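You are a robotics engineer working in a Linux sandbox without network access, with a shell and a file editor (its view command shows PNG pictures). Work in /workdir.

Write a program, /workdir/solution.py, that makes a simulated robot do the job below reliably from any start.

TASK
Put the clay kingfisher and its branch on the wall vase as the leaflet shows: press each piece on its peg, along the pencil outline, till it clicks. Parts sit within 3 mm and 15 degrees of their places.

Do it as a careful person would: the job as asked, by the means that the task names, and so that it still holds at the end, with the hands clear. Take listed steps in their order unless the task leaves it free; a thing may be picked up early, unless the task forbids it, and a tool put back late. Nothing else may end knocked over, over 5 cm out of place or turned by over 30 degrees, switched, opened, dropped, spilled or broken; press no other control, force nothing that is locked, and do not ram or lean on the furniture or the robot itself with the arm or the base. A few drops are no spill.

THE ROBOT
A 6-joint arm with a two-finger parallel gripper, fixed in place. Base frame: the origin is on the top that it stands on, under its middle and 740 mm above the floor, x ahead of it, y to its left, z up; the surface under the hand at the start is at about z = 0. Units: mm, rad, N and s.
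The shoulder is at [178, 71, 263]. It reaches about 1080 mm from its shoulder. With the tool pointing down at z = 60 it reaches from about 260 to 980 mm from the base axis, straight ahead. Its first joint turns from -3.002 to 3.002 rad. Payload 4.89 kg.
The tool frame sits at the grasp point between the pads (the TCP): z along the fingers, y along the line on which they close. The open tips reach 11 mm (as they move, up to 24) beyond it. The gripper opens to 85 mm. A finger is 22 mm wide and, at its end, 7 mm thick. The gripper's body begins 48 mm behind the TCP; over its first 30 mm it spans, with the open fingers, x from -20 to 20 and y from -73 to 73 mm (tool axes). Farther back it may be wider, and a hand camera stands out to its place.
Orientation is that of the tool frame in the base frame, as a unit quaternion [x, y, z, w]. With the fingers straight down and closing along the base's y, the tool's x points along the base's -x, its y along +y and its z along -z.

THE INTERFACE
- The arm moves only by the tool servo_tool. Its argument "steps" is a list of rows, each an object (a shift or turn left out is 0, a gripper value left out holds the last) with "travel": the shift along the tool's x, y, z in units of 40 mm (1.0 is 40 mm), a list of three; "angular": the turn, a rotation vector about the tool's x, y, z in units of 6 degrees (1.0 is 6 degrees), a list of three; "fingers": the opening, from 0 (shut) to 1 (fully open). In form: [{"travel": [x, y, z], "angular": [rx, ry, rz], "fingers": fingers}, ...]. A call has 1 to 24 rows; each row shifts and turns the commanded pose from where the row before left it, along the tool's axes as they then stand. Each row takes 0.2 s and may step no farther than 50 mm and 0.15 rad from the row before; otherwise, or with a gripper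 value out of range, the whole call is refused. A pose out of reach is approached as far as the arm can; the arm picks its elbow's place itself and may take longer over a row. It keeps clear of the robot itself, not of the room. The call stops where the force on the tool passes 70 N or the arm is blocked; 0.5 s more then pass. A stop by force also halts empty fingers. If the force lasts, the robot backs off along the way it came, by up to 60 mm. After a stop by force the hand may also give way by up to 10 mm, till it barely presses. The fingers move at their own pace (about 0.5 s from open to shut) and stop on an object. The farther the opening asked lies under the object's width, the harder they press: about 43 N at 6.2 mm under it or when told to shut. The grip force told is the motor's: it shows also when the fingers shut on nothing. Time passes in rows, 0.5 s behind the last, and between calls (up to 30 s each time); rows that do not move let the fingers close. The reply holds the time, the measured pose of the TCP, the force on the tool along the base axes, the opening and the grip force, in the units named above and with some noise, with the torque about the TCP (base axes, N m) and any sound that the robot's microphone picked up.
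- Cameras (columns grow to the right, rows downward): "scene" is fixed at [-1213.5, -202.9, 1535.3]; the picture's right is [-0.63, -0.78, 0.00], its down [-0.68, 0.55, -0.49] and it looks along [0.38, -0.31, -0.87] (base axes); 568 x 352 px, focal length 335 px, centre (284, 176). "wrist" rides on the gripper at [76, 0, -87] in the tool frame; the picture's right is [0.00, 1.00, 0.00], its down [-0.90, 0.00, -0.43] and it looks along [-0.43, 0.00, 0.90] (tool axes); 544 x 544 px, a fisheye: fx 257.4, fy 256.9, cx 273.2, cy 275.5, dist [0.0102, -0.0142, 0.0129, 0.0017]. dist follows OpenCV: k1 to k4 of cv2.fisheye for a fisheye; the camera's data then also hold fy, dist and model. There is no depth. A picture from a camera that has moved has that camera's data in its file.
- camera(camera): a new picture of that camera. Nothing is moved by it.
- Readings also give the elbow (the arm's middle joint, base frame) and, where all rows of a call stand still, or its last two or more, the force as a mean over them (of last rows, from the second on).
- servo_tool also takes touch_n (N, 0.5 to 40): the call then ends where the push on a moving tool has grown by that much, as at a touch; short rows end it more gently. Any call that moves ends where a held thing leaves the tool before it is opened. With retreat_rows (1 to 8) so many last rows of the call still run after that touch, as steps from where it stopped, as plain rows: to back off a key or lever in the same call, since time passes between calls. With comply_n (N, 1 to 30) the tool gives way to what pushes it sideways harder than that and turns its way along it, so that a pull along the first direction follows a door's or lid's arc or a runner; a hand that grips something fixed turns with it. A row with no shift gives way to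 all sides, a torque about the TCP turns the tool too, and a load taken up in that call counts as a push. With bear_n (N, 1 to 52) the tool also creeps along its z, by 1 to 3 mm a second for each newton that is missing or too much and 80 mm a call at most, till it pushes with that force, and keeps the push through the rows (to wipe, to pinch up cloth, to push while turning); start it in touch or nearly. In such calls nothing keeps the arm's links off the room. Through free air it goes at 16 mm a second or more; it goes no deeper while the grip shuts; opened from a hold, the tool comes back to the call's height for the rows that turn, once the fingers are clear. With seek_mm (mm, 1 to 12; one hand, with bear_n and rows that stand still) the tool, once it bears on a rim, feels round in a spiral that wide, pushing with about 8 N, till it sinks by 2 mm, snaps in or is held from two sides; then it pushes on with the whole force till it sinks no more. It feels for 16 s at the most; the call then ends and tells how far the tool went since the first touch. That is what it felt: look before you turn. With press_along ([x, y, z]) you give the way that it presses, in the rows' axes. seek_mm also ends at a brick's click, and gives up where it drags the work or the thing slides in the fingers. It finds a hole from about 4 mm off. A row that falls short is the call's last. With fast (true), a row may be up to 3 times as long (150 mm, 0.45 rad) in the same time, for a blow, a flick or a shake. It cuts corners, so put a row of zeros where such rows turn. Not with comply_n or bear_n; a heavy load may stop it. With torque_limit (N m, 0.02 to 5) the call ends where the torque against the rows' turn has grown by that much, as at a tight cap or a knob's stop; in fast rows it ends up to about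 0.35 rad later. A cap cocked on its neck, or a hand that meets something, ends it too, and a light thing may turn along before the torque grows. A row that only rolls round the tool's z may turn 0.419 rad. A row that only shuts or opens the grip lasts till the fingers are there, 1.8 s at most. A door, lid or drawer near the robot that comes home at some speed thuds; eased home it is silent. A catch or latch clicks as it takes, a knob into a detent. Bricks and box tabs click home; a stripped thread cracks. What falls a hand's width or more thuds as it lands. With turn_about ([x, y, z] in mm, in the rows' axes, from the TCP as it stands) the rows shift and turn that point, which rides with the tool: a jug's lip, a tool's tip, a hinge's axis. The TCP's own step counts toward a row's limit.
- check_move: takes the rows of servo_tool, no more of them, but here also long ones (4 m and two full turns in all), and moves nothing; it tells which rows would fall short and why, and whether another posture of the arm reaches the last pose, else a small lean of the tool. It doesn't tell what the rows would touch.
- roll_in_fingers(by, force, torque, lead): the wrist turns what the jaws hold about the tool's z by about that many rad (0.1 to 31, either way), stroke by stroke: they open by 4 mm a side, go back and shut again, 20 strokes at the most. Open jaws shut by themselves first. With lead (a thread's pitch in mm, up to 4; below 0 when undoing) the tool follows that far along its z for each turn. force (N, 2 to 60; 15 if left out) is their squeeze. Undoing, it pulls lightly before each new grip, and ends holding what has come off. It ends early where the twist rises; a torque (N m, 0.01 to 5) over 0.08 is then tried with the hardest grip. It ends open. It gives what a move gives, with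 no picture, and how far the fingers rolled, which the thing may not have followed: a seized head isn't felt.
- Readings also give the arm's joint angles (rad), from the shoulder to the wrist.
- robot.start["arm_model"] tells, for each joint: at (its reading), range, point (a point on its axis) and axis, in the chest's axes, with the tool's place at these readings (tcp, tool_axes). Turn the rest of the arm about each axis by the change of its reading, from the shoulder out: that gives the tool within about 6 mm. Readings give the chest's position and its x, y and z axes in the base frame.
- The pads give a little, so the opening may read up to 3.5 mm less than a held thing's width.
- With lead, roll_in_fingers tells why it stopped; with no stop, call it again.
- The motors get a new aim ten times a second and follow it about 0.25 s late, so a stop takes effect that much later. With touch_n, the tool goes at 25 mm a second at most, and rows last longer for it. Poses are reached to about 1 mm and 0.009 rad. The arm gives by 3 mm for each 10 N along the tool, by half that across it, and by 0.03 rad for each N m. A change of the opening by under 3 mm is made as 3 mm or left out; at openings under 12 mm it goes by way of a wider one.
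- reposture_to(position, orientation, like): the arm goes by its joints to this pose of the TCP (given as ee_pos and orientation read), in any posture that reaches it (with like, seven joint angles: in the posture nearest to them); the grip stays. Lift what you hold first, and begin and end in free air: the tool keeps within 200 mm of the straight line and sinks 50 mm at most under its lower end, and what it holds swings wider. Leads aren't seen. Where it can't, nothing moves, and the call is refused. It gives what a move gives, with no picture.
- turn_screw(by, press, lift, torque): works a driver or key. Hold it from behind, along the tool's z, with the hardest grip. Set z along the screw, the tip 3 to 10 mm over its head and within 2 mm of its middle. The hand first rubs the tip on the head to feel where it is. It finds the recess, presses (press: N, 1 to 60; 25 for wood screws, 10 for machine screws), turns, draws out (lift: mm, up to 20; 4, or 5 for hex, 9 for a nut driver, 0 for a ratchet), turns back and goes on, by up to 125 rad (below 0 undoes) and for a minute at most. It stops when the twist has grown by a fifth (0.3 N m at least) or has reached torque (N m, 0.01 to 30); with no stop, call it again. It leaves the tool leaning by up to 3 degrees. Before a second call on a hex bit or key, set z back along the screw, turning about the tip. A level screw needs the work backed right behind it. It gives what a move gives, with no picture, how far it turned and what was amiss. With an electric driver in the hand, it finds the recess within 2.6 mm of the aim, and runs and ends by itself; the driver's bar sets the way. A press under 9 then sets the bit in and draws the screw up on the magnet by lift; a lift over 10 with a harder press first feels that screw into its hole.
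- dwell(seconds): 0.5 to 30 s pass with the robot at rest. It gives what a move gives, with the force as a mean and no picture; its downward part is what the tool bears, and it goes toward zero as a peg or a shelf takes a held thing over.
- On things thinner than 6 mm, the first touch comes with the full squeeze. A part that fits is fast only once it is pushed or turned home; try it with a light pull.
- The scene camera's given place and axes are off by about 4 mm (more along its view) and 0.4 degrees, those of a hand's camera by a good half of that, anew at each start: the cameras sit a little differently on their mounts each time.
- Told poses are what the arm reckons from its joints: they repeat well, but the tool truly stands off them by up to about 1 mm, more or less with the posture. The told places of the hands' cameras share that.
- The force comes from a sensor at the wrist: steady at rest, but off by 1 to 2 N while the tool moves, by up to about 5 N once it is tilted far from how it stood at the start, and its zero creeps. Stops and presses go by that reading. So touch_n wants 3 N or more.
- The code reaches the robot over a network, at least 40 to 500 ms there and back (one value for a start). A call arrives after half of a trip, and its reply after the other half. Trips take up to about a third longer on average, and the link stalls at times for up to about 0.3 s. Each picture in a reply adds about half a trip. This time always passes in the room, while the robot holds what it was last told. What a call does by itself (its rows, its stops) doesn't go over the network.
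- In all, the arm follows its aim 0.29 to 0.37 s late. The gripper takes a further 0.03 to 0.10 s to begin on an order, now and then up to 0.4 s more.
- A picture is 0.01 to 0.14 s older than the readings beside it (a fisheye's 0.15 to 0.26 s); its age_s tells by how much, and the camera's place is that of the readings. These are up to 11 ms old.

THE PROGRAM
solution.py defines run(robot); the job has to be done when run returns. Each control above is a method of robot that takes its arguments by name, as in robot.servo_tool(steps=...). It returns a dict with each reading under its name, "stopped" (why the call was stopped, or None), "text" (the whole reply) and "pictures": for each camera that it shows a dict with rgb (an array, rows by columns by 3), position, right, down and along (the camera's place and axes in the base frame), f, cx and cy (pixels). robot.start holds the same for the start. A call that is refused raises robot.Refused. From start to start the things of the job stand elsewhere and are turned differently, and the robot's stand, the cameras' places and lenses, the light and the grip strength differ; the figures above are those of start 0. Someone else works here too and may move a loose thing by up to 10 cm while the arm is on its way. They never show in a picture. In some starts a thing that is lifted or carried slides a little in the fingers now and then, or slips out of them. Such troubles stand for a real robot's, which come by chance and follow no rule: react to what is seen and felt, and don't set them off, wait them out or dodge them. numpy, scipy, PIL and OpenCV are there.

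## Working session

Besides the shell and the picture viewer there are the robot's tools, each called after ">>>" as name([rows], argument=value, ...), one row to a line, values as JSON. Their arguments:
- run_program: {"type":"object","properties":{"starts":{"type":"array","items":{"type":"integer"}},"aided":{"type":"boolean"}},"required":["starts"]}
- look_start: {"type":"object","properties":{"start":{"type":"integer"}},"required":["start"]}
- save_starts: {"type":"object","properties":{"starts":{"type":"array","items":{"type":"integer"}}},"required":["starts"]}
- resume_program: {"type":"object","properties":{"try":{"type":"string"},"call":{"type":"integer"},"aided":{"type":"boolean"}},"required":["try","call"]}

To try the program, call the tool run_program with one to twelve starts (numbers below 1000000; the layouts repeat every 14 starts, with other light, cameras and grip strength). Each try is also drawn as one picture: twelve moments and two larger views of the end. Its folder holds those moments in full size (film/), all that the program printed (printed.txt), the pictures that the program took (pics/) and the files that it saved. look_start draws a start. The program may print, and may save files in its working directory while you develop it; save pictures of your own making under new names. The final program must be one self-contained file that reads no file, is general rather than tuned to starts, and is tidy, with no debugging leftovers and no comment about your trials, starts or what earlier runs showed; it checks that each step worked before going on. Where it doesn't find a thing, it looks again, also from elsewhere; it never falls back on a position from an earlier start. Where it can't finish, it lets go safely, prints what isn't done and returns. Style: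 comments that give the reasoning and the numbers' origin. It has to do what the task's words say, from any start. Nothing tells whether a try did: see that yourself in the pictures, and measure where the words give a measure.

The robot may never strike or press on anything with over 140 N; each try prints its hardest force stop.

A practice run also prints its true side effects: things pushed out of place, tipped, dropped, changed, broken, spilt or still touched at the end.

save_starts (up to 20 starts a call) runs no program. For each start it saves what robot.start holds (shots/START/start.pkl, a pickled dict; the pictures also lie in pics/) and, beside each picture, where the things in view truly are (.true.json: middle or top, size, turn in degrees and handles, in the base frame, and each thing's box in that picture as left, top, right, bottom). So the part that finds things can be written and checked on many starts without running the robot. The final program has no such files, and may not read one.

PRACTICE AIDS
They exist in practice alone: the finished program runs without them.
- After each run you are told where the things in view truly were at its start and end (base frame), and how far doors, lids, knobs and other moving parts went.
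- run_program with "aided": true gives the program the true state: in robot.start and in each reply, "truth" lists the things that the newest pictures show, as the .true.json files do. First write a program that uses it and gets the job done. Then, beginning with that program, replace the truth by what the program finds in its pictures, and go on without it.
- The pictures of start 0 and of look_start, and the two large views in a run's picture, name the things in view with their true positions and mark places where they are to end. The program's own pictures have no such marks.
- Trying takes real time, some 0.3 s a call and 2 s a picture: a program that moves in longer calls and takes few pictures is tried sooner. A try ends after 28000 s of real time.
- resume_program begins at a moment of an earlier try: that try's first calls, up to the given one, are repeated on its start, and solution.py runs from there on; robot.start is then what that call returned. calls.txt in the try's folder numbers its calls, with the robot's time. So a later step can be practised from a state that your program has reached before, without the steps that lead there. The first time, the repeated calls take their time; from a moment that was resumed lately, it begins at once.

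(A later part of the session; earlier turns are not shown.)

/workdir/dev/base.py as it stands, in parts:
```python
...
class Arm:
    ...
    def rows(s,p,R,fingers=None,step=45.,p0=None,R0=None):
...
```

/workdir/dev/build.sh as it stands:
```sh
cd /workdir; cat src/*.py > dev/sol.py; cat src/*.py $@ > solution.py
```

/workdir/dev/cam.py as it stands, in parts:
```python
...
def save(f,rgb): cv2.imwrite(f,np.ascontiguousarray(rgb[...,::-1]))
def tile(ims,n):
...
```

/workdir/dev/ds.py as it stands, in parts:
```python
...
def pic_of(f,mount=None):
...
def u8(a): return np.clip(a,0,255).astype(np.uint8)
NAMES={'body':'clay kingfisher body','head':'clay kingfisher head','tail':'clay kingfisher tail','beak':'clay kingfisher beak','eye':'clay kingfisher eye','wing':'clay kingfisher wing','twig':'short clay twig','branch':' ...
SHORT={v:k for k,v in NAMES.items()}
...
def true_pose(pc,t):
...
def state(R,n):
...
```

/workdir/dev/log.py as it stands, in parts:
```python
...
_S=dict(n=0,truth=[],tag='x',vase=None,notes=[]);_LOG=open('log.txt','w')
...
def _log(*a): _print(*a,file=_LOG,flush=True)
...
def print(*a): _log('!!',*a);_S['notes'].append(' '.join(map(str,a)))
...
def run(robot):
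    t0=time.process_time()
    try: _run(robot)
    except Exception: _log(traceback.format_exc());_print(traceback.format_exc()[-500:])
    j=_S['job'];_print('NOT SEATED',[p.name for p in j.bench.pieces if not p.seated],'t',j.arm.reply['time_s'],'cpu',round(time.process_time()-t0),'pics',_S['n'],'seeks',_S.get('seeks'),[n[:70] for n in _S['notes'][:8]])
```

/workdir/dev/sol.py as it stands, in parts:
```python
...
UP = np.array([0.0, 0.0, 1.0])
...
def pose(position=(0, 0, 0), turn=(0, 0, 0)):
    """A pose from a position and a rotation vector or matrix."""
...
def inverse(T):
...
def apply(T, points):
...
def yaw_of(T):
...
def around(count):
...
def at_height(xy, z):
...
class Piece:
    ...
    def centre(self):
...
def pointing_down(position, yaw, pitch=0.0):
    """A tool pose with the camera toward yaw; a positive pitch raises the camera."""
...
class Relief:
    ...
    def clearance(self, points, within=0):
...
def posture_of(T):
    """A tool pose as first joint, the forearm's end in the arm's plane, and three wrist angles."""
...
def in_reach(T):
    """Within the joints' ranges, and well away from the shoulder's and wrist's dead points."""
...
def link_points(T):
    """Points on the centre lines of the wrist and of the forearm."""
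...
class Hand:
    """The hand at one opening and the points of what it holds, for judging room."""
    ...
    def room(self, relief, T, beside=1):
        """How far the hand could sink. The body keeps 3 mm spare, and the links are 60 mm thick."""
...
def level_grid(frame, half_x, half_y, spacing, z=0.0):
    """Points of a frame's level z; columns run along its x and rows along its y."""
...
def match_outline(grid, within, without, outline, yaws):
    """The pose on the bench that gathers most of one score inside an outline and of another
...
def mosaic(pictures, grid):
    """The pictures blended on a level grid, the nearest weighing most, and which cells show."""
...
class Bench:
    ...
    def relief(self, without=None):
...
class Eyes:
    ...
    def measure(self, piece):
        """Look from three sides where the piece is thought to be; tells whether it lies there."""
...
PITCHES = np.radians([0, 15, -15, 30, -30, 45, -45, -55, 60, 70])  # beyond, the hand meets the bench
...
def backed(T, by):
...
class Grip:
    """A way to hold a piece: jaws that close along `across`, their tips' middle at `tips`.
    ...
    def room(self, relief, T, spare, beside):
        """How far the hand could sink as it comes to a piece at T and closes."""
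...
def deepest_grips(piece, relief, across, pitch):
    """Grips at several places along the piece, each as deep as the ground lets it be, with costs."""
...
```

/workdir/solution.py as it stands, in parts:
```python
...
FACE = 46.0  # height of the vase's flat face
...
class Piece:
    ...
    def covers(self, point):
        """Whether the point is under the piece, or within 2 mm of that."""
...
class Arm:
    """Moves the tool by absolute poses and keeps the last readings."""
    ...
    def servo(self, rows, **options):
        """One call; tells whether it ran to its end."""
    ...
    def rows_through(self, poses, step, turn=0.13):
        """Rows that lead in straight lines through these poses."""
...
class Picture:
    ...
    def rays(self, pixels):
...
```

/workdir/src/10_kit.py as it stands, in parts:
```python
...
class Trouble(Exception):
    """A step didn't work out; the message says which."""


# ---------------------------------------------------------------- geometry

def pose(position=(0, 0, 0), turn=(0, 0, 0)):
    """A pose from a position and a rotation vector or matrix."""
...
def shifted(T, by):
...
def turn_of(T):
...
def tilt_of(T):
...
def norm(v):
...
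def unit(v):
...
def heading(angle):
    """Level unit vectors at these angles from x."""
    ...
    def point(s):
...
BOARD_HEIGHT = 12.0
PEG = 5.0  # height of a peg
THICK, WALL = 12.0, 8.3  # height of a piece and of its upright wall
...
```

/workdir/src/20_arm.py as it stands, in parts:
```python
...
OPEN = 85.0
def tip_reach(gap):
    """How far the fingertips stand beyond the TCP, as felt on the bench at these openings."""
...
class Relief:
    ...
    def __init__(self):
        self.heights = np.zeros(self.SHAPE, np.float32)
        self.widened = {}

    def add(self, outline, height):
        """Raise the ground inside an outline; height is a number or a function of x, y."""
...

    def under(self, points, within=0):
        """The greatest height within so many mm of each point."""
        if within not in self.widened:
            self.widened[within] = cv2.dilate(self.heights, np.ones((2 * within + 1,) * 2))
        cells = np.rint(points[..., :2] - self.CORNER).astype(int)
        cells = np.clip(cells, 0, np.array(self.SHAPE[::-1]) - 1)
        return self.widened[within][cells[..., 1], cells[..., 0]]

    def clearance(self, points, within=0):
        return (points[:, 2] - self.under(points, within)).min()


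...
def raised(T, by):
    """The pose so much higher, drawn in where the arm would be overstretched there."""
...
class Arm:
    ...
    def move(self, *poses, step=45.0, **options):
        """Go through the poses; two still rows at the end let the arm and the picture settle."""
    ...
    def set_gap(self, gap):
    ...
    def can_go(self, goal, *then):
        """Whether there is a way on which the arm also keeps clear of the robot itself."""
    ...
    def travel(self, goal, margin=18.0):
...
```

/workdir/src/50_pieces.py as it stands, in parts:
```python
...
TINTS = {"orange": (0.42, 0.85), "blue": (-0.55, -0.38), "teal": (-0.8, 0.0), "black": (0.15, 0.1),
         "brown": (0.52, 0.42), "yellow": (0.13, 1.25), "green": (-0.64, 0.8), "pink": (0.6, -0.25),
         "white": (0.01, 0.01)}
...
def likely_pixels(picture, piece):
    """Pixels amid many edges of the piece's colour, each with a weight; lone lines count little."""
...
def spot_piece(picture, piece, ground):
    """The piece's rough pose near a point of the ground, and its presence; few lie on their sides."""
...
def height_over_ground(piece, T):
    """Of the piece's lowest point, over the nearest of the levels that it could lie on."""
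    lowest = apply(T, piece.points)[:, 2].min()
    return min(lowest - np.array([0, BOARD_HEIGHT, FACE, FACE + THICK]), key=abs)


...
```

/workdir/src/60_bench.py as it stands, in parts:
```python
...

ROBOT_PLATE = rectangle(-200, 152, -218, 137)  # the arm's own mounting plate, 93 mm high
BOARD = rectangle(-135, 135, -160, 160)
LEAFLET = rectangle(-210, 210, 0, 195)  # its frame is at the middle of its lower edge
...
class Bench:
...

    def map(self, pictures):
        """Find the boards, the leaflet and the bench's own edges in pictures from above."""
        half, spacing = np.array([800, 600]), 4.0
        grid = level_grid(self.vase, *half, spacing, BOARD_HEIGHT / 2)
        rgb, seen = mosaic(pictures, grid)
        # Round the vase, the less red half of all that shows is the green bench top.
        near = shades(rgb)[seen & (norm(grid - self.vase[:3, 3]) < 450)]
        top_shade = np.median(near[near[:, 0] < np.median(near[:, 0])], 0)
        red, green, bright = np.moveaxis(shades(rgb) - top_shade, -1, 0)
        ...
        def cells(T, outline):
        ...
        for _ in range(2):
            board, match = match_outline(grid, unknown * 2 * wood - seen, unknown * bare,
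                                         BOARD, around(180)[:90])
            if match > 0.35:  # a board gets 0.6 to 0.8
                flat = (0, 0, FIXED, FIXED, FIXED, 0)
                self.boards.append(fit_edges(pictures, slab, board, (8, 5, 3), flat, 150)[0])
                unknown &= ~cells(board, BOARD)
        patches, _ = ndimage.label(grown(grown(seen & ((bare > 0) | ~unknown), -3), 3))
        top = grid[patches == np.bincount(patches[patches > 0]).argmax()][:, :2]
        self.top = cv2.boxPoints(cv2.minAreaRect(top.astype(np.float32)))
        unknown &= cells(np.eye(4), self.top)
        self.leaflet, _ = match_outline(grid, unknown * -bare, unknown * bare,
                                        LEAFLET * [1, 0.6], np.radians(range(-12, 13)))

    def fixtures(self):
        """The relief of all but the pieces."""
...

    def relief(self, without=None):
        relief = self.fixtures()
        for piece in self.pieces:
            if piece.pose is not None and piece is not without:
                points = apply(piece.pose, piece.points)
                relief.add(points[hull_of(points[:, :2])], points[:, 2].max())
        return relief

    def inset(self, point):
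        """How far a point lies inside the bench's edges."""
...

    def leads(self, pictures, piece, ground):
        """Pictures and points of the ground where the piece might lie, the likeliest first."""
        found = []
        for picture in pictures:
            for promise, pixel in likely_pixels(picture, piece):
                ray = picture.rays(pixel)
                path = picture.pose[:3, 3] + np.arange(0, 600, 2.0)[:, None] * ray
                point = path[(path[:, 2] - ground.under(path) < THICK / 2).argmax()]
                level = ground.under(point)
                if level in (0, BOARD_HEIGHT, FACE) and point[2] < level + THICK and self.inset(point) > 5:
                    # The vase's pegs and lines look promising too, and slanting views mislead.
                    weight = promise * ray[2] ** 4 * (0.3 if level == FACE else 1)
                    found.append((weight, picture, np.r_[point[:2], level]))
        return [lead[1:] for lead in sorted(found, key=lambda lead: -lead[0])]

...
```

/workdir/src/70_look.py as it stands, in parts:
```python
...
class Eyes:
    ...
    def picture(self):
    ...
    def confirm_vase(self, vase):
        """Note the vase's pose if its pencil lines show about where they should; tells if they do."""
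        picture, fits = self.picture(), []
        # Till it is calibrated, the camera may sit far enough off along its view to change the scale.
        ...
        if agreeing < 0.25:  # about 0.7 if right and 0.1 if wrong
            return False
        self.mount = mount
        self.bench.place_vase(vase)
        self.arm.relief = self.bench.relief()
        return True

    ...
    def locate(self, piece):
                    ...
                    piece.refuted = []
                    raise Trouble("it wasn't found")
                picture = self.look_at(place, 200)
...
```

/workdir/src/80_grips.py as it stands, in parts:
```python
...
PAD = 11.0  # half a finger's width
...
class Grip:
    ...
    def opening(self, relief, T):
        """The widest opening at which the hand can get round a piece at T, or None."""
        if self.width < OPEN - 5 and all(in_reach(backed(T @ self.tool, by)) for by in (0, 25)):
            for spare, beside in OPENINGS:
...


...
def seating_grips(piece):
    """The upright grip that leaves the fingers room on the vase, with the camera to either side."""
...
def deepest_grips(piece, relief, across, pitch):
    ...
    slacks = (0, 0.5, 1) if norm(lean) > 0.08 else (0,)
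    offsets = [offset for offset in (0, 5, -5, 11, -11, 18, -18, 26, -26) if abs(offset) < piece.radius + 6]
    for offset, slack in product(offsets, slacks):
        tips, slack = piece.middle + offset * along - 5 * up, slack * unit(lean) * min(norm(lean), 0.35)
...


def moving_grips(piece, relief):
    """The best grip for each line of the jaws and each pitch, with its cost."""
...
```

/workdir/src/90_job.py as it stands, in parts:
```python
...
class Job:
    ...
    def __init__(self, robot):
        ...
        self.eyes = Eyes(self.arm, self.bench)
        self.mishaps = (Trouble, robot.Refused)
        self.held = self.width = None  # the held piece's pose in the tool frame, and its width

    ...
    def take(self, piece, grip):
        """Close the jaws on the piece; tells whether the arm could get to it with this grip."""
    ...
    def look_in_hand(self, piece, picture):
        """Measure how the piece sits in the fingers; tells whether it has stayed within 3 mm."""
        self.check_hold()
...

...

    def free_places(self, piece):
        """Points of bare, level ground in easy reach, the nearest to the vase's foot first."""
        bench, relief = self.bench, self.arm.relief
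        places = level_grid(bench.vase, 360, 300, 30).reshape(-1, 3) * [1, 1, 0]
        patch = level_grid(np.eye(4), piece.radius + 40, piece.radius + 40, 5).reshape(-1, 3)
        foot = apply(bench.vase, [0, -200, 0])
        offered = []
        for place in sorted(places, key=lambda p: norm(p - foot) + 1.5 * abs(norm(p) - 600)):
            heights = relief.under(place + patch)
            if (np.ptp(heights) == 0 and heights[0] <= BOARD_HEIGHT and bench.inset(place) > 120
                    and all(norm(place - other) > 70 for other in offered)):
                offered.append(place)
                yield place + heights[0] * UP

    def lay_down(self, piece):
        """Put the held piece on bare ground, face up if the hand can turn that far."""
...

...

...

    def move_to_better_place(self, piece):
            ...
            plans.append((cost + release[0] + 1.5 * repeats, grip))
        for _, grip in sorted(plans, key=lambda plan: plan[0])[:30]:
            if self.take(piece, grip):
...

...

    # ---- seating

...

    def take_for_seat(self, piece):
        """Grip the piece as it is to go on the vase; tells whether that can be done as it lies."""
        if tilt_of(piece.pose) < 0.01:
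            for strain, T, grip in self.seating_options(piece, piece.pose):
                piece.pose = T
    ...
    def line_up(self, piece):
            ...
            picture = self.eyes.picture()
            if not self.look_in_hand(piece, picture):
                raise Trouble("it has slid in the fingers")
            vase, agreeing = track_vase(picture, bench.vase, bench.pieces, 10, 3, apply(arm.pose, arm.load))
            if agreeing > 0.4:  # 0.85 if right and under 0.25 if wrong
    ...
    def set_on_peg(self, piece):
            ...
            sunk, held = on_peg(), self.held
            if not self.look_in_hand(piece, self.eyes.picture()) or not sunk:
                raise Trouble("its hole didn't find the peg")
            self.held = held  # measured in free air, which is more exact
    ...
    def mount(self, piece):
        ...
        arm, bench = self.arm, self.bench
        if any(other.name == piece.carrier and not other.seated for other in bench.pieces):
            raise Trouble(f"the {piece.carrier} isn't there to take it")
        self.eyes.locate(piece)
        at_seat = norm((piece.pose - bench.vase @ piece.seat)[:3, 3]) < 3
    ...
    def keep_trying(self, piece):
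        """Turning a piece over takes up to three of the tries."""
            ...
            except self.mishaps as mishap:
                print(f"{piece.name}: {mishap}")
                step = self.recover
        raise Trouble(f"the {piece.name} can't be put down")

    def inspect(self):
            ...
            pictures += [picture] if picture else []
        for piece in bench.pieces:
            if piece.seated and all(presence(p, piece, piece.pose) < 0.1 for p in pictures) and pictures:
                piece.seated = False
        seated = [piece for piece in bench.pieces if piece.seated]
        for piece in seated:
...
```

View /tmp/a.png

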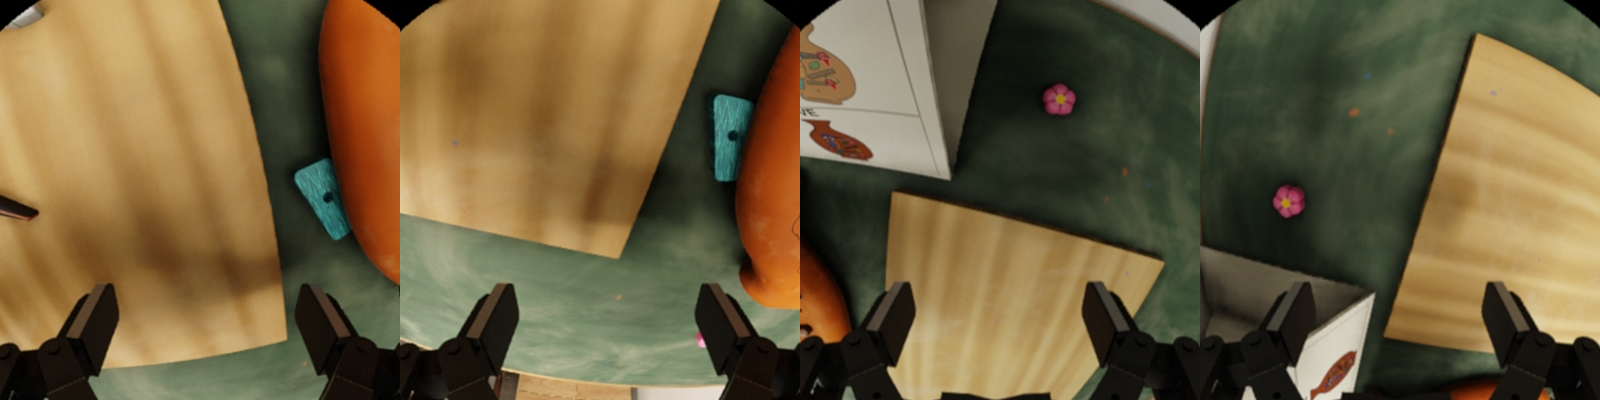

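```bash
cd /workdir && cat > /tmp/s.py <<'E'
from ds import *
b,P,p=state('015_start12',122)
pc=P['upper flower'];print(pc.centre, b.leaflet[:2,3],np.degrees(yaw_of(b.leaflet)),b.vase[:2,3],np.degrees(yaw_of(b.vase)),b.top.round())
print([ (t['name'],t['centre'],t.get('yaw'),t.get('size')) for t in p.truth if 'leaflet' in t['name']])
rel=b.relief(without=pc)
print('in leaflet frame',apply(inverse(b.leaflet),pc.centre))
h=Hand(34)
for pitch in np.radians([15,-15,30,-30,45]):
  for yaw in around(20):
    T=backed(pointing_down(pc.centre-3*UP,yaw,pitch),23)
    if in_reach(T): print('%4.0f %4.0f'%(np.degrees(pitch),np.degrees(yaw)),np.round([rel.clearance(apply(T,h.fingers),1),rel.clearance(apply(T,h.rest),9)-3,rel.clearance(link_points(T),55)-70,rel.clearance(link_points(T),35)-50]),end=' | ')
  print()
im=u8(np.clip(rel.heights,0,300)**.5*14)[::-1];im=cv2.cvtColor(im,cv2.COLOR_GRAY2RGB)
T=backed(pointing_down(pc.centre-3*UP,np.radians(-36),np.radians(15)),23)
for q in np.vstack([link_points(T),pc.centre]): cv2.circle(im,(int(q[0]+200),int(2600-(q[1]+1300))),5,(255,0,0),-1)
save('/tmp/a.png',cv2.resize(im[1000:2400,:1400],None,fx=.5,fy=.5,interpolation=cv2.INTER_AREA))
E
dev/py /tmp/s.py
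```

```text
[ 866.47584667 -459.26461959    6.00003667] [ 607.92869902 -325.75848666] -45.2492553280361 [ 497.14618466 -452.64269869] -45.46616702905025 [[ -359.  -174.]
 [  627. -1169.]
 [ 1121.  -679.]
 [  136.   316.]]
[('kingfisher leaflet', [675.0, -258.0, 133.0], -44.0, [420.0, 193.0, 265.0])]
in leaflet frame [276.83626691  89.62252175   6.00003667]
  15    0 [-1994. -1969. -1815.    36.] |   15   18 [    0. -1964.    -6.    62.] |   15   36 [    0. -1886.     9.    77.] |   15  252 [-1984. -1969. -1818. -1798.] |   15  270 [-2000. -1969. -1826. -1806.] |   15  288 [-2000. -1969. -1832. -1812.] |   15  306 [-2000. -1969. -1836. -1816.] |   15  342 [-1995. -1969. -1835.     6.] | 
 -15   72 [-1984. -1969. -1818. -1798.] |  -15   90 [-2000. -1969. -1826. -1806.] |  -15  108 [-2000. -1969. -1832. -1812.] |  -15  126 [-2000. -1969. -1836. -1816.] |  -15  144 [-1997. -1969. -1837. -1817.] |  -15  162 [-1995. -1969. -1835.     6.] |  -15  180 [-1994. -1969. -1815.    36.] |  -15  198 [    0. -1964.    -6.    62.] |  -15  216 [    0. -1886.     9.    77.] | 
  30    0 [   -3. -1971.    -9.    59.] |   30   18 [   -3. -1961.    41.    99.] |   30   36 [   -3. -1866.    78.   129.] |   30  252 [-1991. -1976. -1849. -1829.] |   30  270 [-2000. -1976. -1866. -1846.] |   30  288 [-2003. -1976. -1878. -1858.] |   30  306 [-2003. -1976. -1885. -1865.] |   30  342 [-1994. -1976.   -67.     1.] | 
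 -30   72 [-1991. -1976. -1849. -1829.] |  -30   90 [-2000. -1976. -1866. -1846.] |  -30  108 [-2003. -1976. -1878. -1858.] |  -30  126 [-2003. -1976. -1885. -1865.] |  -30  144 [-1997. -1976. -1887. -1827.] |  -30  162 [-1994. -1976.   -67.     1.] |  -30  180 [   -3. -1971.    -9.    59.] |  -30  198 [   -3. -1961.    41.    99.] |  -30  216 [  -3. -118.   78.  129.] | 
  45    0 [   -5. -1971.   -10.    25.] |   45   18 [  -5. -144.   26.   46.] |   45   36 [  -5. -111.   55.   87.] |   45  252 [-1997. -1985. -1894. -1874.] |   45  270 [-2001. -1985. -1922. -1902.] |   45  288 [-2005. -1985. -1939. -1919.] |   45  306 [-2005. -1985. -1948. -1928.] |   45  342 [-1991. -1985.   -92.   -24.] | 
```

View /tmp/a.png

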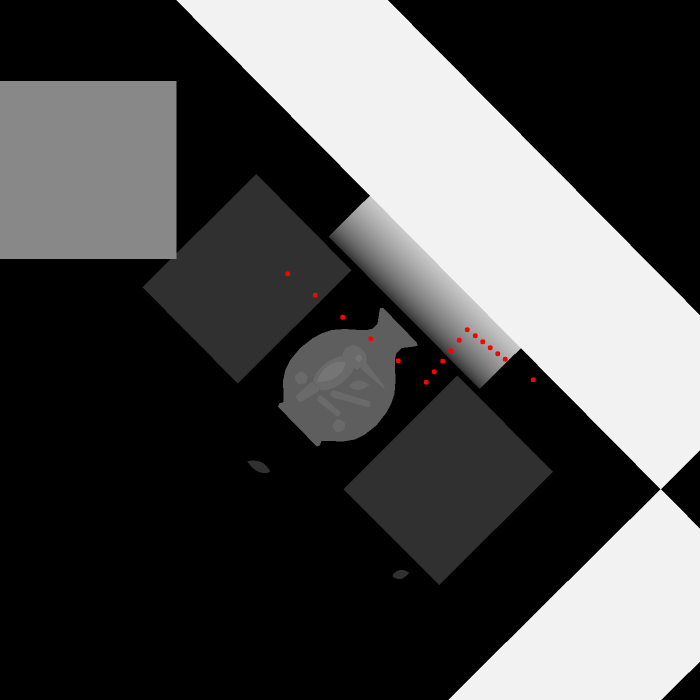

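```bash
cd /workdir && cat > /tmp/s.py <<'E'
from ds import *
ims=[]
for d in sorted(glob.glob('/workdir/runs/01[45]_*')):
    R=os.path.basename(d);fs=sorted(glob.glob(d+'/[0-9]*_survey*.pkl'))
    if not fs: continue
    n=int(os.path.basename(fs[-1])[:3])+1
    b,P,p=state(R,n);t=apply(inverse(b.vase),at_height(b.top,0))
    print(R,t.min(0)[:2].round(),t.max(0)[:2].round(),'leaflet',(inverse(b.vase)@b.leaflet)[:2,3].round(),'robot',inverse(b.vase)[:2,3].round(),[(inverse(b.vase)@B)[:2,3].round() for B in b.boards])
    if R in('015_start12','015_start5','015_start8','014_start3'):
        rgb,seen=mosaic([pic_of(f) for f in fs],level_grid(b.vase,800,600,2.,0));im=u8(rgb*1.4).copy()
        cv2.polylines(im,[((t[:,:2]+[800,600])/2).astype(np.int32)],True,(255,0,0));ims.append(im[::-1])
save('/tmp/a.png',tile(ims,2))
E
dev/py /tmp/s.py
```

```text
014_start0 [-803. -409.] [599. 358.] leaflet [ -4. 172.] robot [-724. -127.] [array([285.,   4.]), array([-285.,    1.])]
014_start1 [-819. -426.] [621. 395.] leaflet [  4. 180.] robot [-678. -288.] [array([279., -13.]), array([-275.,   18.])]
014_start11 [-594. -407.] [602. 313.] leaflet [-20. 180.] robot [-624.  -79.] [array([-285.,    0.]), array([274., -14.])]
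014_start2 [-515. -410.] [603. 361.] leaflet [  4. 168.] robot [-573. -120.] [array([289.,  -2.]), array([-281.,    2.])]
014_start3 [-545. -425.] [623. 375.] leaflet [ 20. 180.] robot [-569. -306.] [array([313., -27.]), array([-268.,   10.])]
014_start4 [-621. -438.] [636. 396.] leaflet [  4. 176.] robot [-553. -152.] [array([299.,  19.]), array([-270.,  -11.])]
015_start1 [-820. -427.] [622. 394.] leaflet [  8. 176.] robot [-678. -287.] [array([280., -14.]), array([-274.,   18.])]
015_start12 [-800. -412.] [600. 284.] leaflet [-12. 168.] robot [-671.  -34.] [array([288.,  -6.]), array([-281.,   -8.])]
015_start13 [-569. -422.] [602. 381.] leaflet [-16. 176.] robot [-573. -340.] [array([275.,  16.]), array([-294.,   -4.])]
015_start2 [-516. -412.] [603. 361.] leaflet [  4. 168.] robot [-572. -121.] [array([288.,  -3.]), array([-281.,    2.])]
015_start5 [-776. -396.] [580. 364.] leaflet [-16. 176.] robot [-692. -315.] [array([269.,   9.]), array([-289.,   -1.])]
015_start7 [-699. -413.] [601. 348.] leaflet [ -4. 168.] robot [-674. -128.] [array([-284.,   -0.]), array([286.,   4.])]
015_start8 [-806. -414.] [600. 359.] leaflet [ -4. 168.] robot [-726. -130.] [array([283.,   1.]), array([-286.,   -2.])]
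015_start9 [-688. -404.] [600. 348.] leaflet [ -4. 172.] robot [-623. -228.] [array([308., -18.]), array([-284.,    1.])]
```

View /tmp/a.png

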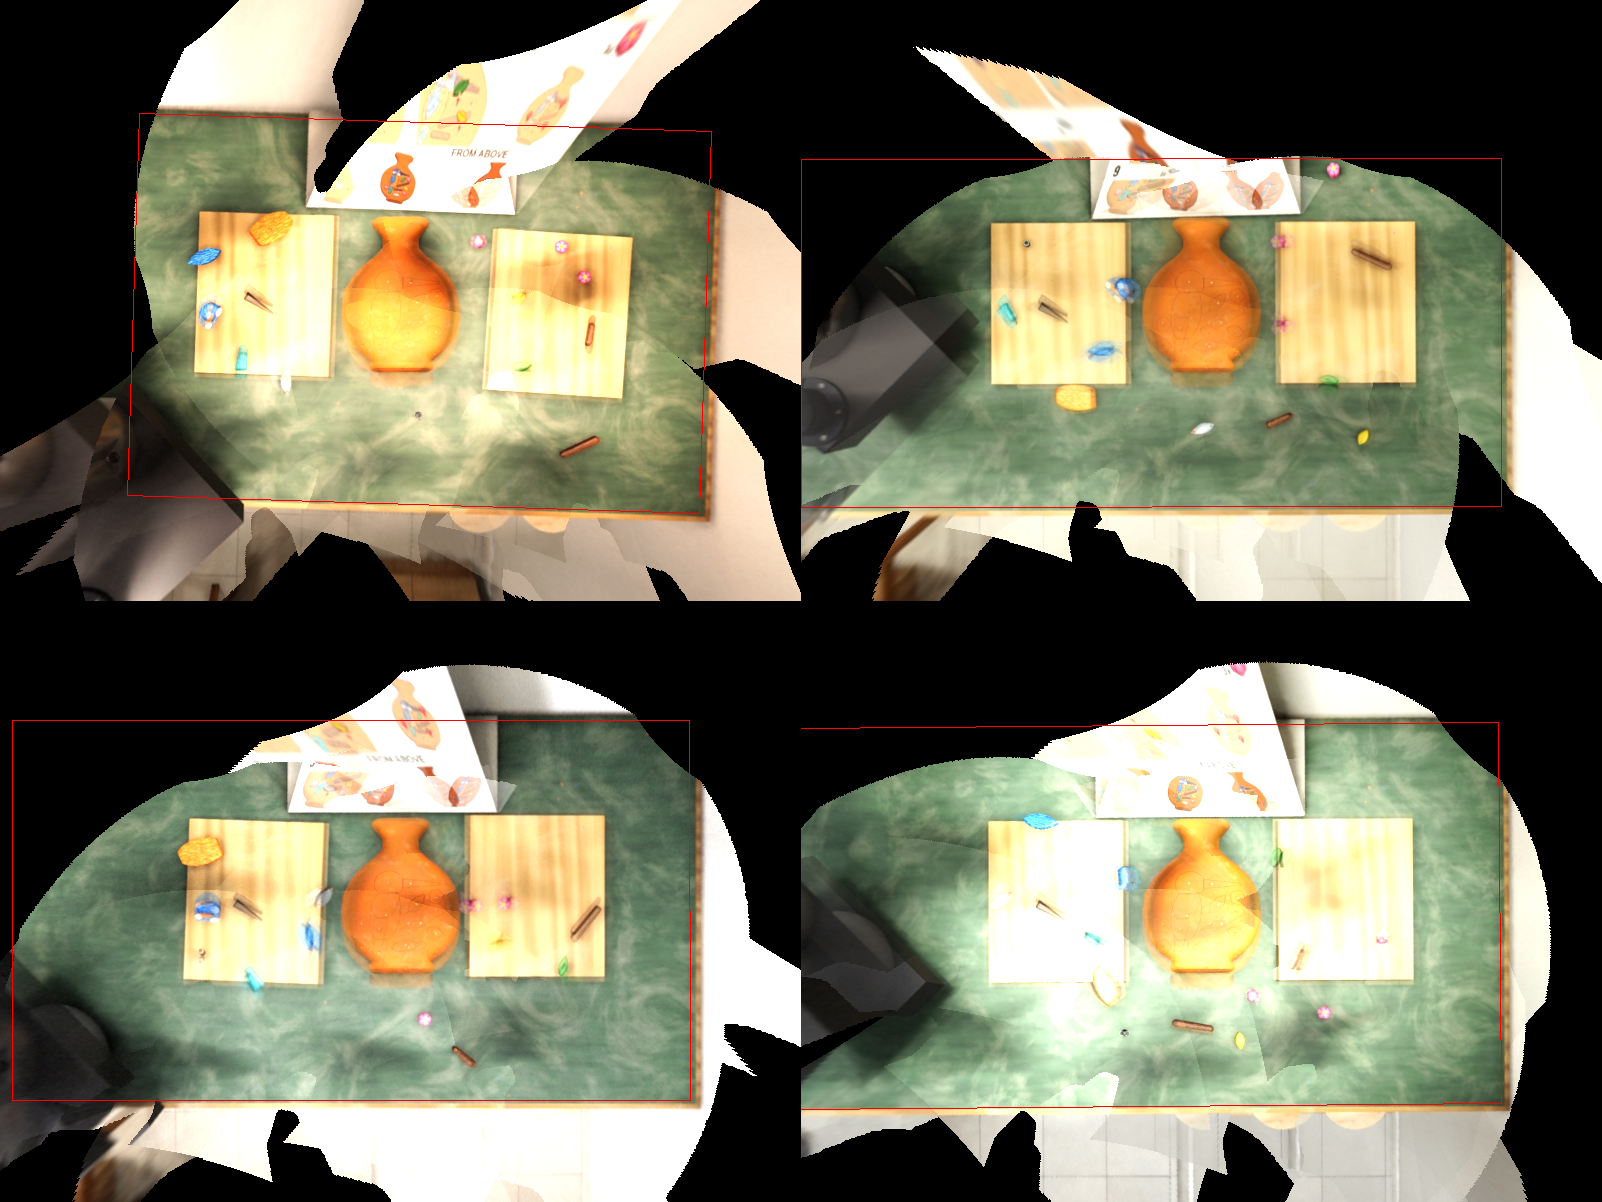

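```bash
cd /workdir; python3 - <<'E'
import re
p='src/60_bench.py';s=open(p).read()
s=s.replace("""        top = grid[patches == np.bincount(patches[patches > 0]).argmax()][:, :2]
        self.top = cv2.boxPoints(cv2.minAreaRect(top.astype(np.float32)))
        unknown &= cells(np.eye(4), self.top)
        self.leaflet, _ = match_outline(grid, unknown * -bare, unknown * bare,
                                        LEAFLET * [1, 0.6], np.radians(range(-12, 13)))
""","""        top = grid[patches == np.bincount(patches[patches > 0]).argmax()]
        unknown &= cells(np.eye(4), rectangle_round(top))
        self.leaflet, _ = match_outline(grid, unknown * -bare, unknown * bare,
                                        LEAFLET * [1, 0.6], np.radians(range(-12, 13)))
        # The leaflet hides the back of the bench, but it stands on it.
        self.top = rectangle_round(np.vstack([top, apply(self.leaflet, at_height(LEAFLET, 0))]))
""")
s=s.replace("""ROBOT_PLATE =""","""def rectangle_round(points):
    return cv2.boxPoints(cv2.minAreaRect(points[:, :2].astype(np.float32)))


ROBOT_PLATE =""",1)
open(p,'w').write(s)
E
cat > /tmp/s.py <<'E'
from ds import *
for R,nm in (('015_start5','green leaf'),('015_start12','yellow leaf')):
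    f=sorted(glob.glob('/workdir/runs/'+R+'/*'+nm.replace(' ','-')+'-measure.pkl'))[2];n=int(os.path.basename(f)[:3])
    b,P,p=state(R,n);pc=P[nm];t=[t for t in p.truth if t['name']==NAMES[nm]][0];pc.pose=true_pose(pc,t)
    rel=b.relief(without=pc);print(R,pc.centre,'across',np.degrees(np.arctan2(*(pc.pose[:3,:3]@pc.across)[1::-1])),'radial',np.degrees(np.arctan2(pc.centre[1],pc.centre[0]-60)))
    for deg in (0,90,180,270):
        ac=apply(pose(turn=np.radians(deg)*UP),pc.across);o=[]
        for pitch in PITCHES:
            g=Grip(pc,ac,pc.middle-2*UP,pitch);T=pc.pose@g.tool;po=posture_of(T)
            o.append('%d:%d/%.0f/%.2f/%d'%(np.degrees(pitch),in_reach(T),np.hypot(po[1],po[2]),g.hold,len(list(deepest_grips(pc,rel,ac,pitch)))))
        print(deg,*o)
E
dev/py /tmp/s.py
```

```text
015_start5 [ 848.0058466  -588.13866544   18.        ] across 121.0 radial -36.73631045183618
0 0:0/874/0.27/0 14:0/903/0.44/0 -14:0/850/0.65/0 29:0/935/0.61/0 -29:0/832/0.93/0 45:0/968/0.61/0 -45:0/821/0.99/0 -55:0/819/1.00/0 59:0/1006/0.72/0 70:0/1035/0.68/0
90 0:0/874/0.27/0 14:0/814/0.26/0 -14:0/942/0.26/0 29:1/767/0.25/0 -29:0/1012/0.24/0 45:1/741/0.22/0 -45:0/1079/0.22/0 -55:0/1121/0.20/0 59:1/740/0.19/0 70:0/754/0.08/0
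180 0:0/874/0.27/0 14:0/850/0.65/0 -14:0/903/0.44/0 29:0/832/0.93/0 -29:0/935/0.61/0 45:0/821/0.99/0 -45:0/968/0.61/0 -55:0/993/0.74/0 59:0/819/1.00/0 70:0/823/1.00/0
270 0:0/874/0.27/0 14:0/942/0.26/0 -14:0/814/0.26/0 29:0/1012/0.24/0 -29:1/767/0.25/0 45:0/1079/0.22/0 -45:1/741/0.22/0 -55:1/737/0.20/0 59:0/1141/0.09/0 70:0/1177/0.08/0
015_start12 [ 531.9663878  -872.40789467    6.        ] across 105.6 radial -61.58693116535219
0 0:0/883/0.27/0 14:0/901/0.43/0 -14:0/870/0.63/0 29:0/922/0.45/0 -29:0/862/0.88/0 45:0/946/0.59/0 -45:0/861/0.93/0 -55:0/864/0.93/0 59:0/973/0.70/0 70:0/997/0.65/0
90 0:0/883/0.27/0 14:0/819/0.26/0 -14:0/954/0.26/0 29:0/770/0.24/0 -29:0/1027/0.24/0 45:0/742/0.22/0 -45:0/1097/0.22/0 -55:0/1140/0.20/0 59:0/739/0.09/0 70:0/752/0.08/0
180 0:0/883/0.27/0 14:0/870/0.63/0 -14:0/901/0.43/0 29:0/862/0.88/0 -29:0/922/0.45/0 45:0/861/0.93/0 -45:0/946/0.59/0 -55:0/963/0.71/0 59:0/867/0.93/0 70:0/877/0.90/0
270 0:0/883/0.27/0 14:0/954/0.26/0 -14:0/819/0.26/0 29:0/1027/0.24/0 -29:1/770/0.24/0 45:0/1097/0.22/0 -45:1/742/0.22/0 -55:1/737/0.20/0 59:0/1160/0.09/0 70:0/1197/0.08/0
```

```bash
cd /workdir && cat > /tmp/s.py <<'E'
from ds import *
for R,nm in (('015_start5','green leaf'),):
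    f=sorted(glob.glob('/workdir/runs/'+R+'/*'+nm.replace(' ','-')+'-measure.pkl'))[2];n=int(os.path.basename(f)[:3])
    b,P,p=state(R,n);pc=P[nm];t=[t for t in p.truth if t['name']==NAMES[nm]][0];pc.pose=true_pose(pc,t)
    rel=b.relief(without=pc)
    ac=apply(pose(turn=np.radians(90)*UP),pc.across);along=np.cross(ac,-UP)
    for pitch in np.radians([22,30,45]):
      for off in (0,5,-5,8,-8,11,-11):
        tips=pc.middle+off*along-5*UP;d=Grip(pc,ac,tips,pitch);rise=max(0,1.3-d.room(rel,pc.pose,10,2));g=Grip(pc,ac,tips+rise*UP,pitch)
        print('%d: rise %.1f hold %.2f'%(off,rise,g.hold),end=' | ')
      print()
E
dev/py /tmp/s.py; grep -n "servo_tool" runs/015_start1/calls.txt | sed -n '1,3p' | cut -c1-150; grep -n -A3 '^recover tail' runs/015_start1/log.txt | head -5 | cut -c1-100;  grep -B3 -m1 '^drag_clear' runs/015_start1/log.txt runs/015_start5/log.txt | cut -c1-100
```

```text
0: rise 4.4 hold 0.09 | 5: rise 4.4 hold 0.43 | -5: rise 4.4 hold 0.00 | 8: rise 4.4 hold 0.66 | -8: rise 4.4 hold 0.00 | 11: rise 4.4 hold 0.09 | -11: rise 4.5 hold 0.00 | 
0: rise 5.8 hold 0.00 | 5: rise 5.8 hold 0.25 | -5: rise 5.8 hold 0.00 | 8: rise 5.8 hold 0.64 | -8: rise 5.8 hold 0.00 | 11: rise 5.8 hold 0.19 | -11: rise 5.8 hold 0.00 | 
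0: rise 8.1 hold 0.00 | 5: rise 8.1 hold 0.22 | -5: rise 8.1 hold 0.00 | 8: rise 8.1 hold 0.78 | -8: rise 8.1 hold 0.00 | 11: rise 8.1 hold 0.20 | -11: rise 8.1 hold 0.00 | 
1:1 1.4 s servo_tool
2:2 3.5 s servo_tool
4:4 10.9 s servo_tool
280:recover tail
281-      457.9 4  [ 564.9 -264.4   90.1] F [-0.  0. -0.] gap 0.0  
282-      460.1 6  [ 564.8 -264.3  115. ] F [ 0. -0. -0.] gap 0.0  
283-mount tail
--
runs/015_start1/log.txt-  merit 0.59 [0.7, 0.67, 0.69]
runs/015_start1/log.txt-  located [ 576.8 -210.9    6. ] tilt 180 yaw 148 ('err', array([-0.3, -0.5,
runs/015_start1/log.txt-move_to_better_place tail
runs/015_start1/log.txt:drag_clear tail
--
runs/015_start5/log.txt-  merit 0.84 [0.8, 0.78, 0.87]
runs/015_start5/log.txt-  located [ 847.4 -587.6   18. ] tilt 0 yaw -17 ('err', array([-0.6,  0.5,  
runs/015_start5/log.txt-move_to_better_place green leaf
runs/015_start5/log.txt:drag_clear green leaf
```

```bash
cd /workdir && python3 - <<'E'
def sub(p,a,b):
    s=open(p).read();assert s.count(a)==1,(p,a[:50],s.count(a));open(p,'w').write(s.replace(a,b))
def between(p,a,b,new):
    s=open(p).read();i=s.index(a);j=s.index(b,i);open(p,'w').write(s[:i]+new+s[j:])
sub('src/10_kit.py','''    """A step didn't work out; the message says which."""
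''','''    """A step didn't work out; the message says which."""


class DeadEnd(Trouble):
    """Trying the same again at once wouldn't help."""
''')
between('src/20_arm.py','    def under(self','    def clearance','''    def read(self, image, points):
        cells = np.rint(points[..., :2] - self.CORNER).astype(int)
        cells = np.clip(cells, 0, np.array(self.SHAPE[::-1]) - 1)
        return image[cells[..., 1], cells[..., 0]]

    def under(self, points, within=0):
        """The greatest height within so many mm of each point."""
        if within not in self.derived:
            self.derived[within] = cv2.dilate(self.heights, np.ones((2 * within + 1,) * 2))
        return self.read(self.derived[within], points)

    def level_round(self, point):
        """How far the bare bench or board extends on all sides of a point."""
        if "level" not in self.derived:
            steps = cv2.morphologyEx(self.heights, cv2.MORPH_GRADIENT, np.ones((3, 3)))
            level = (steps == 0) & (self.heights <= BOARD_HEIGHT)
            self.derived["level"] = cv2.distanceTransform(level.astype(np.uint8), cv2.DIST_L2, 3)
        return self.read(self.derived["level"], point)

''')
s=open('src/20_arm.py').read().replace('self.widened = {}','self.derived = {}');open('src/20_arm.py','w').write(s)
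sub('src/60_bench.py','''    def relief(self, without=None):
        relief = self.fixtures()
        for piece in self.pieces:
''','''    def relief(self, without=None):
        """The relief of everything, the pegs too, but for one piece."""
        relief = self.fixtures()
        for piece in self.pieces:
            if self.vase is not None and self.has_peg_for(piece):
                peg = (self.vase @ piece.seat)[:3, 3]
                relief.add(peg + 2 * heading(around(8)), peg[2] + PEG)
''')
sub('src/60_bench.py','''    def map(self, pictures):''','''    def has_peg_for(self, piece):
        return all(other.seated for other in self.pieces if other.name == piece.carrier)

    def map(self, pictures):''')
sub('src/60_bench.py','''    def leads(self''','''    def ease(self, relief, piece, point):
        """How handy a piece would lie there: the mm of free ground round it, up to 40, less the mm
        by which it is near the bench's edge or outside the ring where the upright hand works well."""
        return (min(relief.level_round(point) - piece.radius, 40) - max(0, 120 - self.inset(point))
                - max(0, abs(norm(point[:2]) - 620) - 220))

    def leads(self''')
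sub('src/70_look.py','raise Trouble("it wasn\'t found")','raise DeadEnd("it wasn\'t found")')
sub('src/80_grips.py','''    offsets = [offset for offset in (0, 5, -5, 11, -11, 18, -18, 26, -26) if abs(offset) < piece.radius + 6]
''','''    offsets = {side * by for by in (0, 5, 8, 12, 18, 26) for side in (1, -1) if by < piece.radius + 6}
''')
sub('src/80_grips.py','self.width < OPEN - 5','self.width < OPEN - 2')
open('src/80_grips.py','a').write('''def drags(piece, relief, bench):
    """Shifts along the ground that make a piece handier, the best first, each with the poses in
    which the shut fingertips can bear on it all the way."""
    hand, skin = Hand(0), apply(piece.pose, piece.skin)
    top = piece.centre + THICK / 2 * UP

    def merit(shift):
        swept = skin + np.linspace(0.2, 1, 5)[:, None, None] * shift
        rubbing = (relief.under(swept, 1) > swept[..., 2] + 1).mean(1).max()
        return bench.ease(relief, piece, top + shift) - 300 * rubbing - 0.1 * norm(shift)

    shifts = [length * way for way in heading(around(24)) for length in (20, 45, 80)]
    for shift in sorted(shifts, key=merit, reverse=True)[:12]:
        # Behind the middle the tips catch on the piece's shoulder; off it they fit into corners.
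        spots = sorted([-3 * unit(shift), *9 * heading(around(12))], key=lambda v: norm(v + 3 * unit(shift)))
        for spot, pitch, yaw in product(spots, PITCHES[:7], around(12)):
            lowest_edge = [-np.sign(pitch) * PAD, 0, tip_reach(0)]
            T = pointing_down(top + spot, yaw, pitch) @ inverse(pose(lowest_edge))
            way = [shifted(T, share * shift) for share in (0, 1, 0.5, 0.25, 0.75)]
            if all(in_reach(at) and hand.room(relief, at) > -1 for at in way):
                yield shift, T


''')
p='src/90_job.py'
sub(p,'''        self.mishaps = (Trouble, robot.Refused)
''','''        self.mishaps = (Trouble, robot.Refused, ValueError)  # the last: a fit with nothing to go on
''')
sub(p,'''tells whether it has stayed within 3 mm."""''','''returns by how many mm it has slid there."""''')
sub(p,'''            return False
        self.held, arm.load = held, apply(held, piece.points)
        return norm((held - before)[:3, 3]) < 3 and norm(turn_of(inverse(before) @ held)) < 0.15
''','''            return np.inf
        self.held, arm.load = held, apply(held, piece.points)
        return max(norm((held - before)[:3, 3]), 20 * norm(turn_of(inverse(before) @ held)))
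''')
between(p,'    def free_places','    def lay_down','''    def free_places(self, piece):
        """Points of bare, level ground in easy reach, the roomiest and nearest to the vase first."""
        bench, relief = self.bench, self.arm.relief
        foot, rated, offered = apply(bench.vase, [0, -200, 0]), [], []
        for place in level_grid(bench.vase, 400, 300, 20).reshape(-1, 3) * [1, 1, 0]:
            ease = bench.ease(relief, piece, place)
            if ease > 10:
                rated.append((norm(place - foot) + 1.5 * abs(norm(place) - 600) - 12 * ease, place))
        for _, place in sorted(rated, key=lambda pair: pair[0]):
            if all(norm(place - other) > 70 for other in offered):
                offered.append(place)
                yield place + relief.under(place) * UP

''')
between(p,'        for _, grip in sorted(plans, key','    # ---- seating','''        for cost, grip in sorted(plans, key=lambda plan: plan[0])[:30]:
            if cost < np.inf and self.take(piece, grip):
                arm.move(raised(arm.pose, 20), step=10)
                self.look_in_hand(piece, self.eyes.picture())
                return self.lay_down(piece)
        self.drag_clear(piece)

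    def drag_clear(self, piece):
        """Slide a piece that the jaws can't get round to a handier place, under the shut fingertips."""
        arm = self.arm
        arm.set_gap(0)
        for shift, T in islice(drags(piece, arm.relief, self.bench), 40):
            above = shifted(T, 14 * UP)
            if arm.can_go(above, T, shifted(T, shift)):
                arm.travel(above)
                arm.move(shifted(T, -9 * UP), step=2, touch_n=3)
                arm.move(shifted(arm.pose, shift), step=4, bear_n=7, press_along=(-T[2, :3]).tolist())
                arm.move(raised(arm.pose, 30), step=10)
                piece.pose = shifted(piece.pose, shift)
                return
        raise DeadEnd("the fingers can't get at it")

''')
sub(p,'''        if tilt_of(piece.pose) < 0.01:
''','''        failed_twice = sum(grip in seating_grips(piece) for grip in piece.tried[-2:]) == 2
        if tilt_of(piece.pose) < 0.01 and not failed_twice:
''')
sub(p,'''            if not self.look_in_hand(piece, picture):
                raise Trouble("it has slid in the fingers")
''','''            if self.look_in_hand(piece, picture) > 3:
                raise Trouble("it has slid in the fingers")
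            if all(other.seated or other.carrier for other in bench.pieces):
                return None  # all lines are covered, so the peg may have to be felt for
''')
sub(p,'''            if not self.look_in_hand(piece, self.eyes.picture()) or not sunk:
''','''            # A piece that has slid by its own half width may have sunk beside the peg.
            if not sunk or self.look_in_hand(piece, self.eyes.picture()) > self.width / 2 - 2:
''')
sub(p,'''        if any(other.name == piece.carrier and not other.seated for other in bench.pieces):
            raise Trouble(f"the {piece.carrier} isn't there to take it")
''','')
sub(p,'''                print(f"{piece.name}: {mishap}")
''','''                print(f"{piece.name}: {mishap}")
                if isinstance(mishap, DeadEnd):
                    return
''')
sub(p,'''            for piece in bench.pieces:
                self.keep_trying(piece)
''','''            for piece in bench.pieces:
                if bench.has_peg_for(piece):
                    self.keep_trying(piece)
''')
E
cat > /tmp/s.py <<'E'
from ds import *
import time
for R,n,nm in (('015_start1',46,'tail'),('015_start5',None,'green leaf'),('015_start12',None,'yellow leaf')):
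    if n is None:
        f=sorted(glob.glob('/workdir/runs/'+R+'/*'+nm.replace(' ','-')+'-measure.pkl'))[2];b,P,p=state(R,int(os.path.basename(f)[:3]));pc=P[nm];pc.pose=true_pose(pc,[t for t in p.truth if t['name']==NAMES[nm]][0])
    else: b,P,p=state(R,n);pc=P[nm]
    rel=b.relief(without=pc);t=time.time();G=list(moving_grips(pc,rel));t1=time.time()
    D=list(islice(drags(pc,rel,b),2))
    print(nm,pc.centre.round(),'grips',[(round(c,1),round(g.hold,2)) for c,g in G],round(t1-t,1),[(s.round(),T[:3,3].round(),round(180-np.degrees(tilt_of(T)))) for s,T in D],round(time.time()-t1,1))
E
dev/py /tmp/s.py; grep -h -B1 -A8 'held thing left' runs/01[45]*/log.txt | grep '^!!' | cut -c1-60
```

```text
tail [ 577. -211.    6.] grips [] 1.0 [(array([-69., -40.,   0.]), array([ 569., -206.,   36.]), 0), (array([-57., -57.,   0.]), array([ 569., -206.,   36.]), 0)] 0.7
green leaf [ 848. -588.   18.] grips [(1.8, 0.64), (1.5, 0.78), (1.8, 0.64), (1.5, 0.78)] 0.3 [(array([-21.,  77.,   0.]), array([ 846., -591.,   50.]), 30), (array([-21.,  77.,   0.]), array([ 847., -589.,   50.]), 30)] 0.1
yellow leaf [ 532. -872.    6.] grips [(1.6, 0.66), (1.3, 0.78)] 0.2 [(array([-40.,  69.,   0.]), array([ 533., -872.,   38.]), 30), (array([-40.,  69.,   0.]), array([ 531., -874.,   38.]), 30)] 0.0
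!! tail: the arm didn't arrive (stopped in row 17: the held 
!! beak: it slipped out of the fingers
!! tail: the arm didn't arrive (stopped in row 7: the held t
!! branch: it slipped out of the fingers
!! body: the arm didn't arrive (stopped in row 6: the held t
!! head: it slipped out of the fingers
!! body: it slipped out of the fingers
```

```bash
cd /workdir && cat > dev/ed.py <<'E'
def sub(p,a,b):
    s=open(p).read();assert s.count(a)==1,(p,a[:50],s.count(a));open(p,'w').write(s.replace(a,b))
def between(p,a,b,new):
    s=open(p).read();i=s.index(a);j=s.index(b,i) if b else len(s);open(p,'w').write(s[:i]+new+s[j:])
E
python3 - <<'E'
import sys;sys.path.insert(0,'dev');from ed import *
p='src/90_job.py'
sub(p,'''            return np.inf
        self.held, arm.load''','''            return 0.0
        self.held, arm.load''')
sub(p,'returns by how many mm it has slid there','returns how many mm it is seen to have slid')
sub('src/50_pieces.py','''np.array([0, BOARD_HEIGHT, FACE, FACE + THICK])''','''np.add.outer([0, BOARD_HEIGHT, FACE, FACE + THICK], [0, THICK]).ravel()''')
between('src/60_bench.py','    def leads(self',None,'''    def beneath(self, point):
        """The known pieces that a thing at this point would lie on."""
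        return [piece for piece in self.pieces if piece.pose is not None and piece.covers(point)]

    def leads(self, pictures, piece, ground):
        """Pictures and points of the ground where the piece might lie, the likeliest first."""
        found = []
        for picture in pictures:
            for promise, pixel in likely_pixels(picture, piece):
                ray = picture.rays(pixel)
                path = picture.pose[:3, 3] + np.arange(0, 600, 2.0)[:, None] * ray
                point = path[(path[:, 2] - ground.under(path) < THICK / 2).argmax()]
                level = ground.under(point)
                if level in (0, BOARD_HEIGHT, FACE) and point[2] < level + THICK and self.inset(point) > 5:
                    # The vase's pegs and lines look promising too, and slanting views mislead.
                    weight = promise * ray[2] ** 4 * (0.3 if level == FACE else 1)
                    if self.beneath(point):
                        point, level = point + THICK * ray / ray[2], level + THICK
                    found.append((weight, picture, np.r_[point[:2], level]))
        return [lead[1:] for lead in sorted(found, key=lambda lead: -lead[0])]

    def credit(self, piece, point):
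        """How far to believe a sighting there: on top of another piece, it is mostly a part of that."""
        others = self.beneath(point)
        if (any(other.colour == piece.colour for other in others)
                or any(norm((point - place)[:2]) < 15 for place in piece.refuted)):
            return 0
        return 1 if not others else 0.6 if piece.tried else 0

    def spot(self, pictures, wanted, least):
        """Give rough poses to those wanted pieces that show at least so plainly, the plainest first."""
        ground, doubtful = self.fixtures(), []
        for piece in sorted(wanted, key=lambda p: -norm(TINTS[p.colour])):  # gaudy ones first
            leads = (lead for lead in self.leads(pictures, piece, ground) if self.credit(piece, lead[1]))
            for picture, point in islice(leads, 10):
                T, plain = spot_piece(picture, piece, point)
                doubtful.append((plain, piece, T))
                if plain * self.credit(piece, apply(T, piece.middle)) > 0.6:
                    piece.pose = T
                    break
        while doubtful:
            rated = [plain * self.credit(piece, apply(T, piece.middle)) for plain, piece, T in doubtful]
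            _, piece, T = doubtful[np.argmax(rated)]
            if piece.pose is None and max(rated) > least:
                piece.pose = T
            doubtful = [sighting for sighting in doubtful if sighting[1] is not piece]


''')
E
cat > dev/stress.py <<'E'

# ======== stress: every piece is let fall once on its way (dev only)
_rng=None;_dropped=set()
_mv=Arm.move
def _move(self,*poses,step=45.0,**o):
    global _rng
    j=_S['job']
    if _rng is None: _rng=np.random.default_rng(int(self.robot.start['pictures']['wrist']['rgb'].sum()))
    if j.held is not None and not o and step>=14 and _S['piece'].name not in _dropped and _rng.random()<0.6:
        _dropped.add(_S['piece'].name);rows=self.rows_through(poses,step)+[{},{}]
        k=int(_rng.integers(0,len(rows)-1));rows=rows[:k+2];rows[k]=dict(rows[k],fingers=min(1,(j.width+8)/85))
        while len(rows)>24: self.servo(rows[:20]);rows=rows[20:]
        self.servo(rows);self.set_gap(0);_log('DROP',_S['piece'].name,apply(inverse(j.bench.vase),self.pose[:3,3]).round());self.reply['stopped']='DROP'
        return False
    return _mv(self,*poses,step=step,**o)
Arm.move=_move
E
sed -i "s/\[n\[:70\] for n in _S\['notes'\]\[:8\]\]/[n[:60] for n in _S['notes'] if 'DROP' not in n and 'slipped' not in n][:6]/" dev/log.py
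rm -rf runs/014_*; bash dev/build.sh dev/log.py dev/stress.py; python3 -m pyflakes solution.py 2>/dev/null | head; df -h /workdir | tail -1
```

```text
/dev/vda        252G  4.2G   78G   6% /
```

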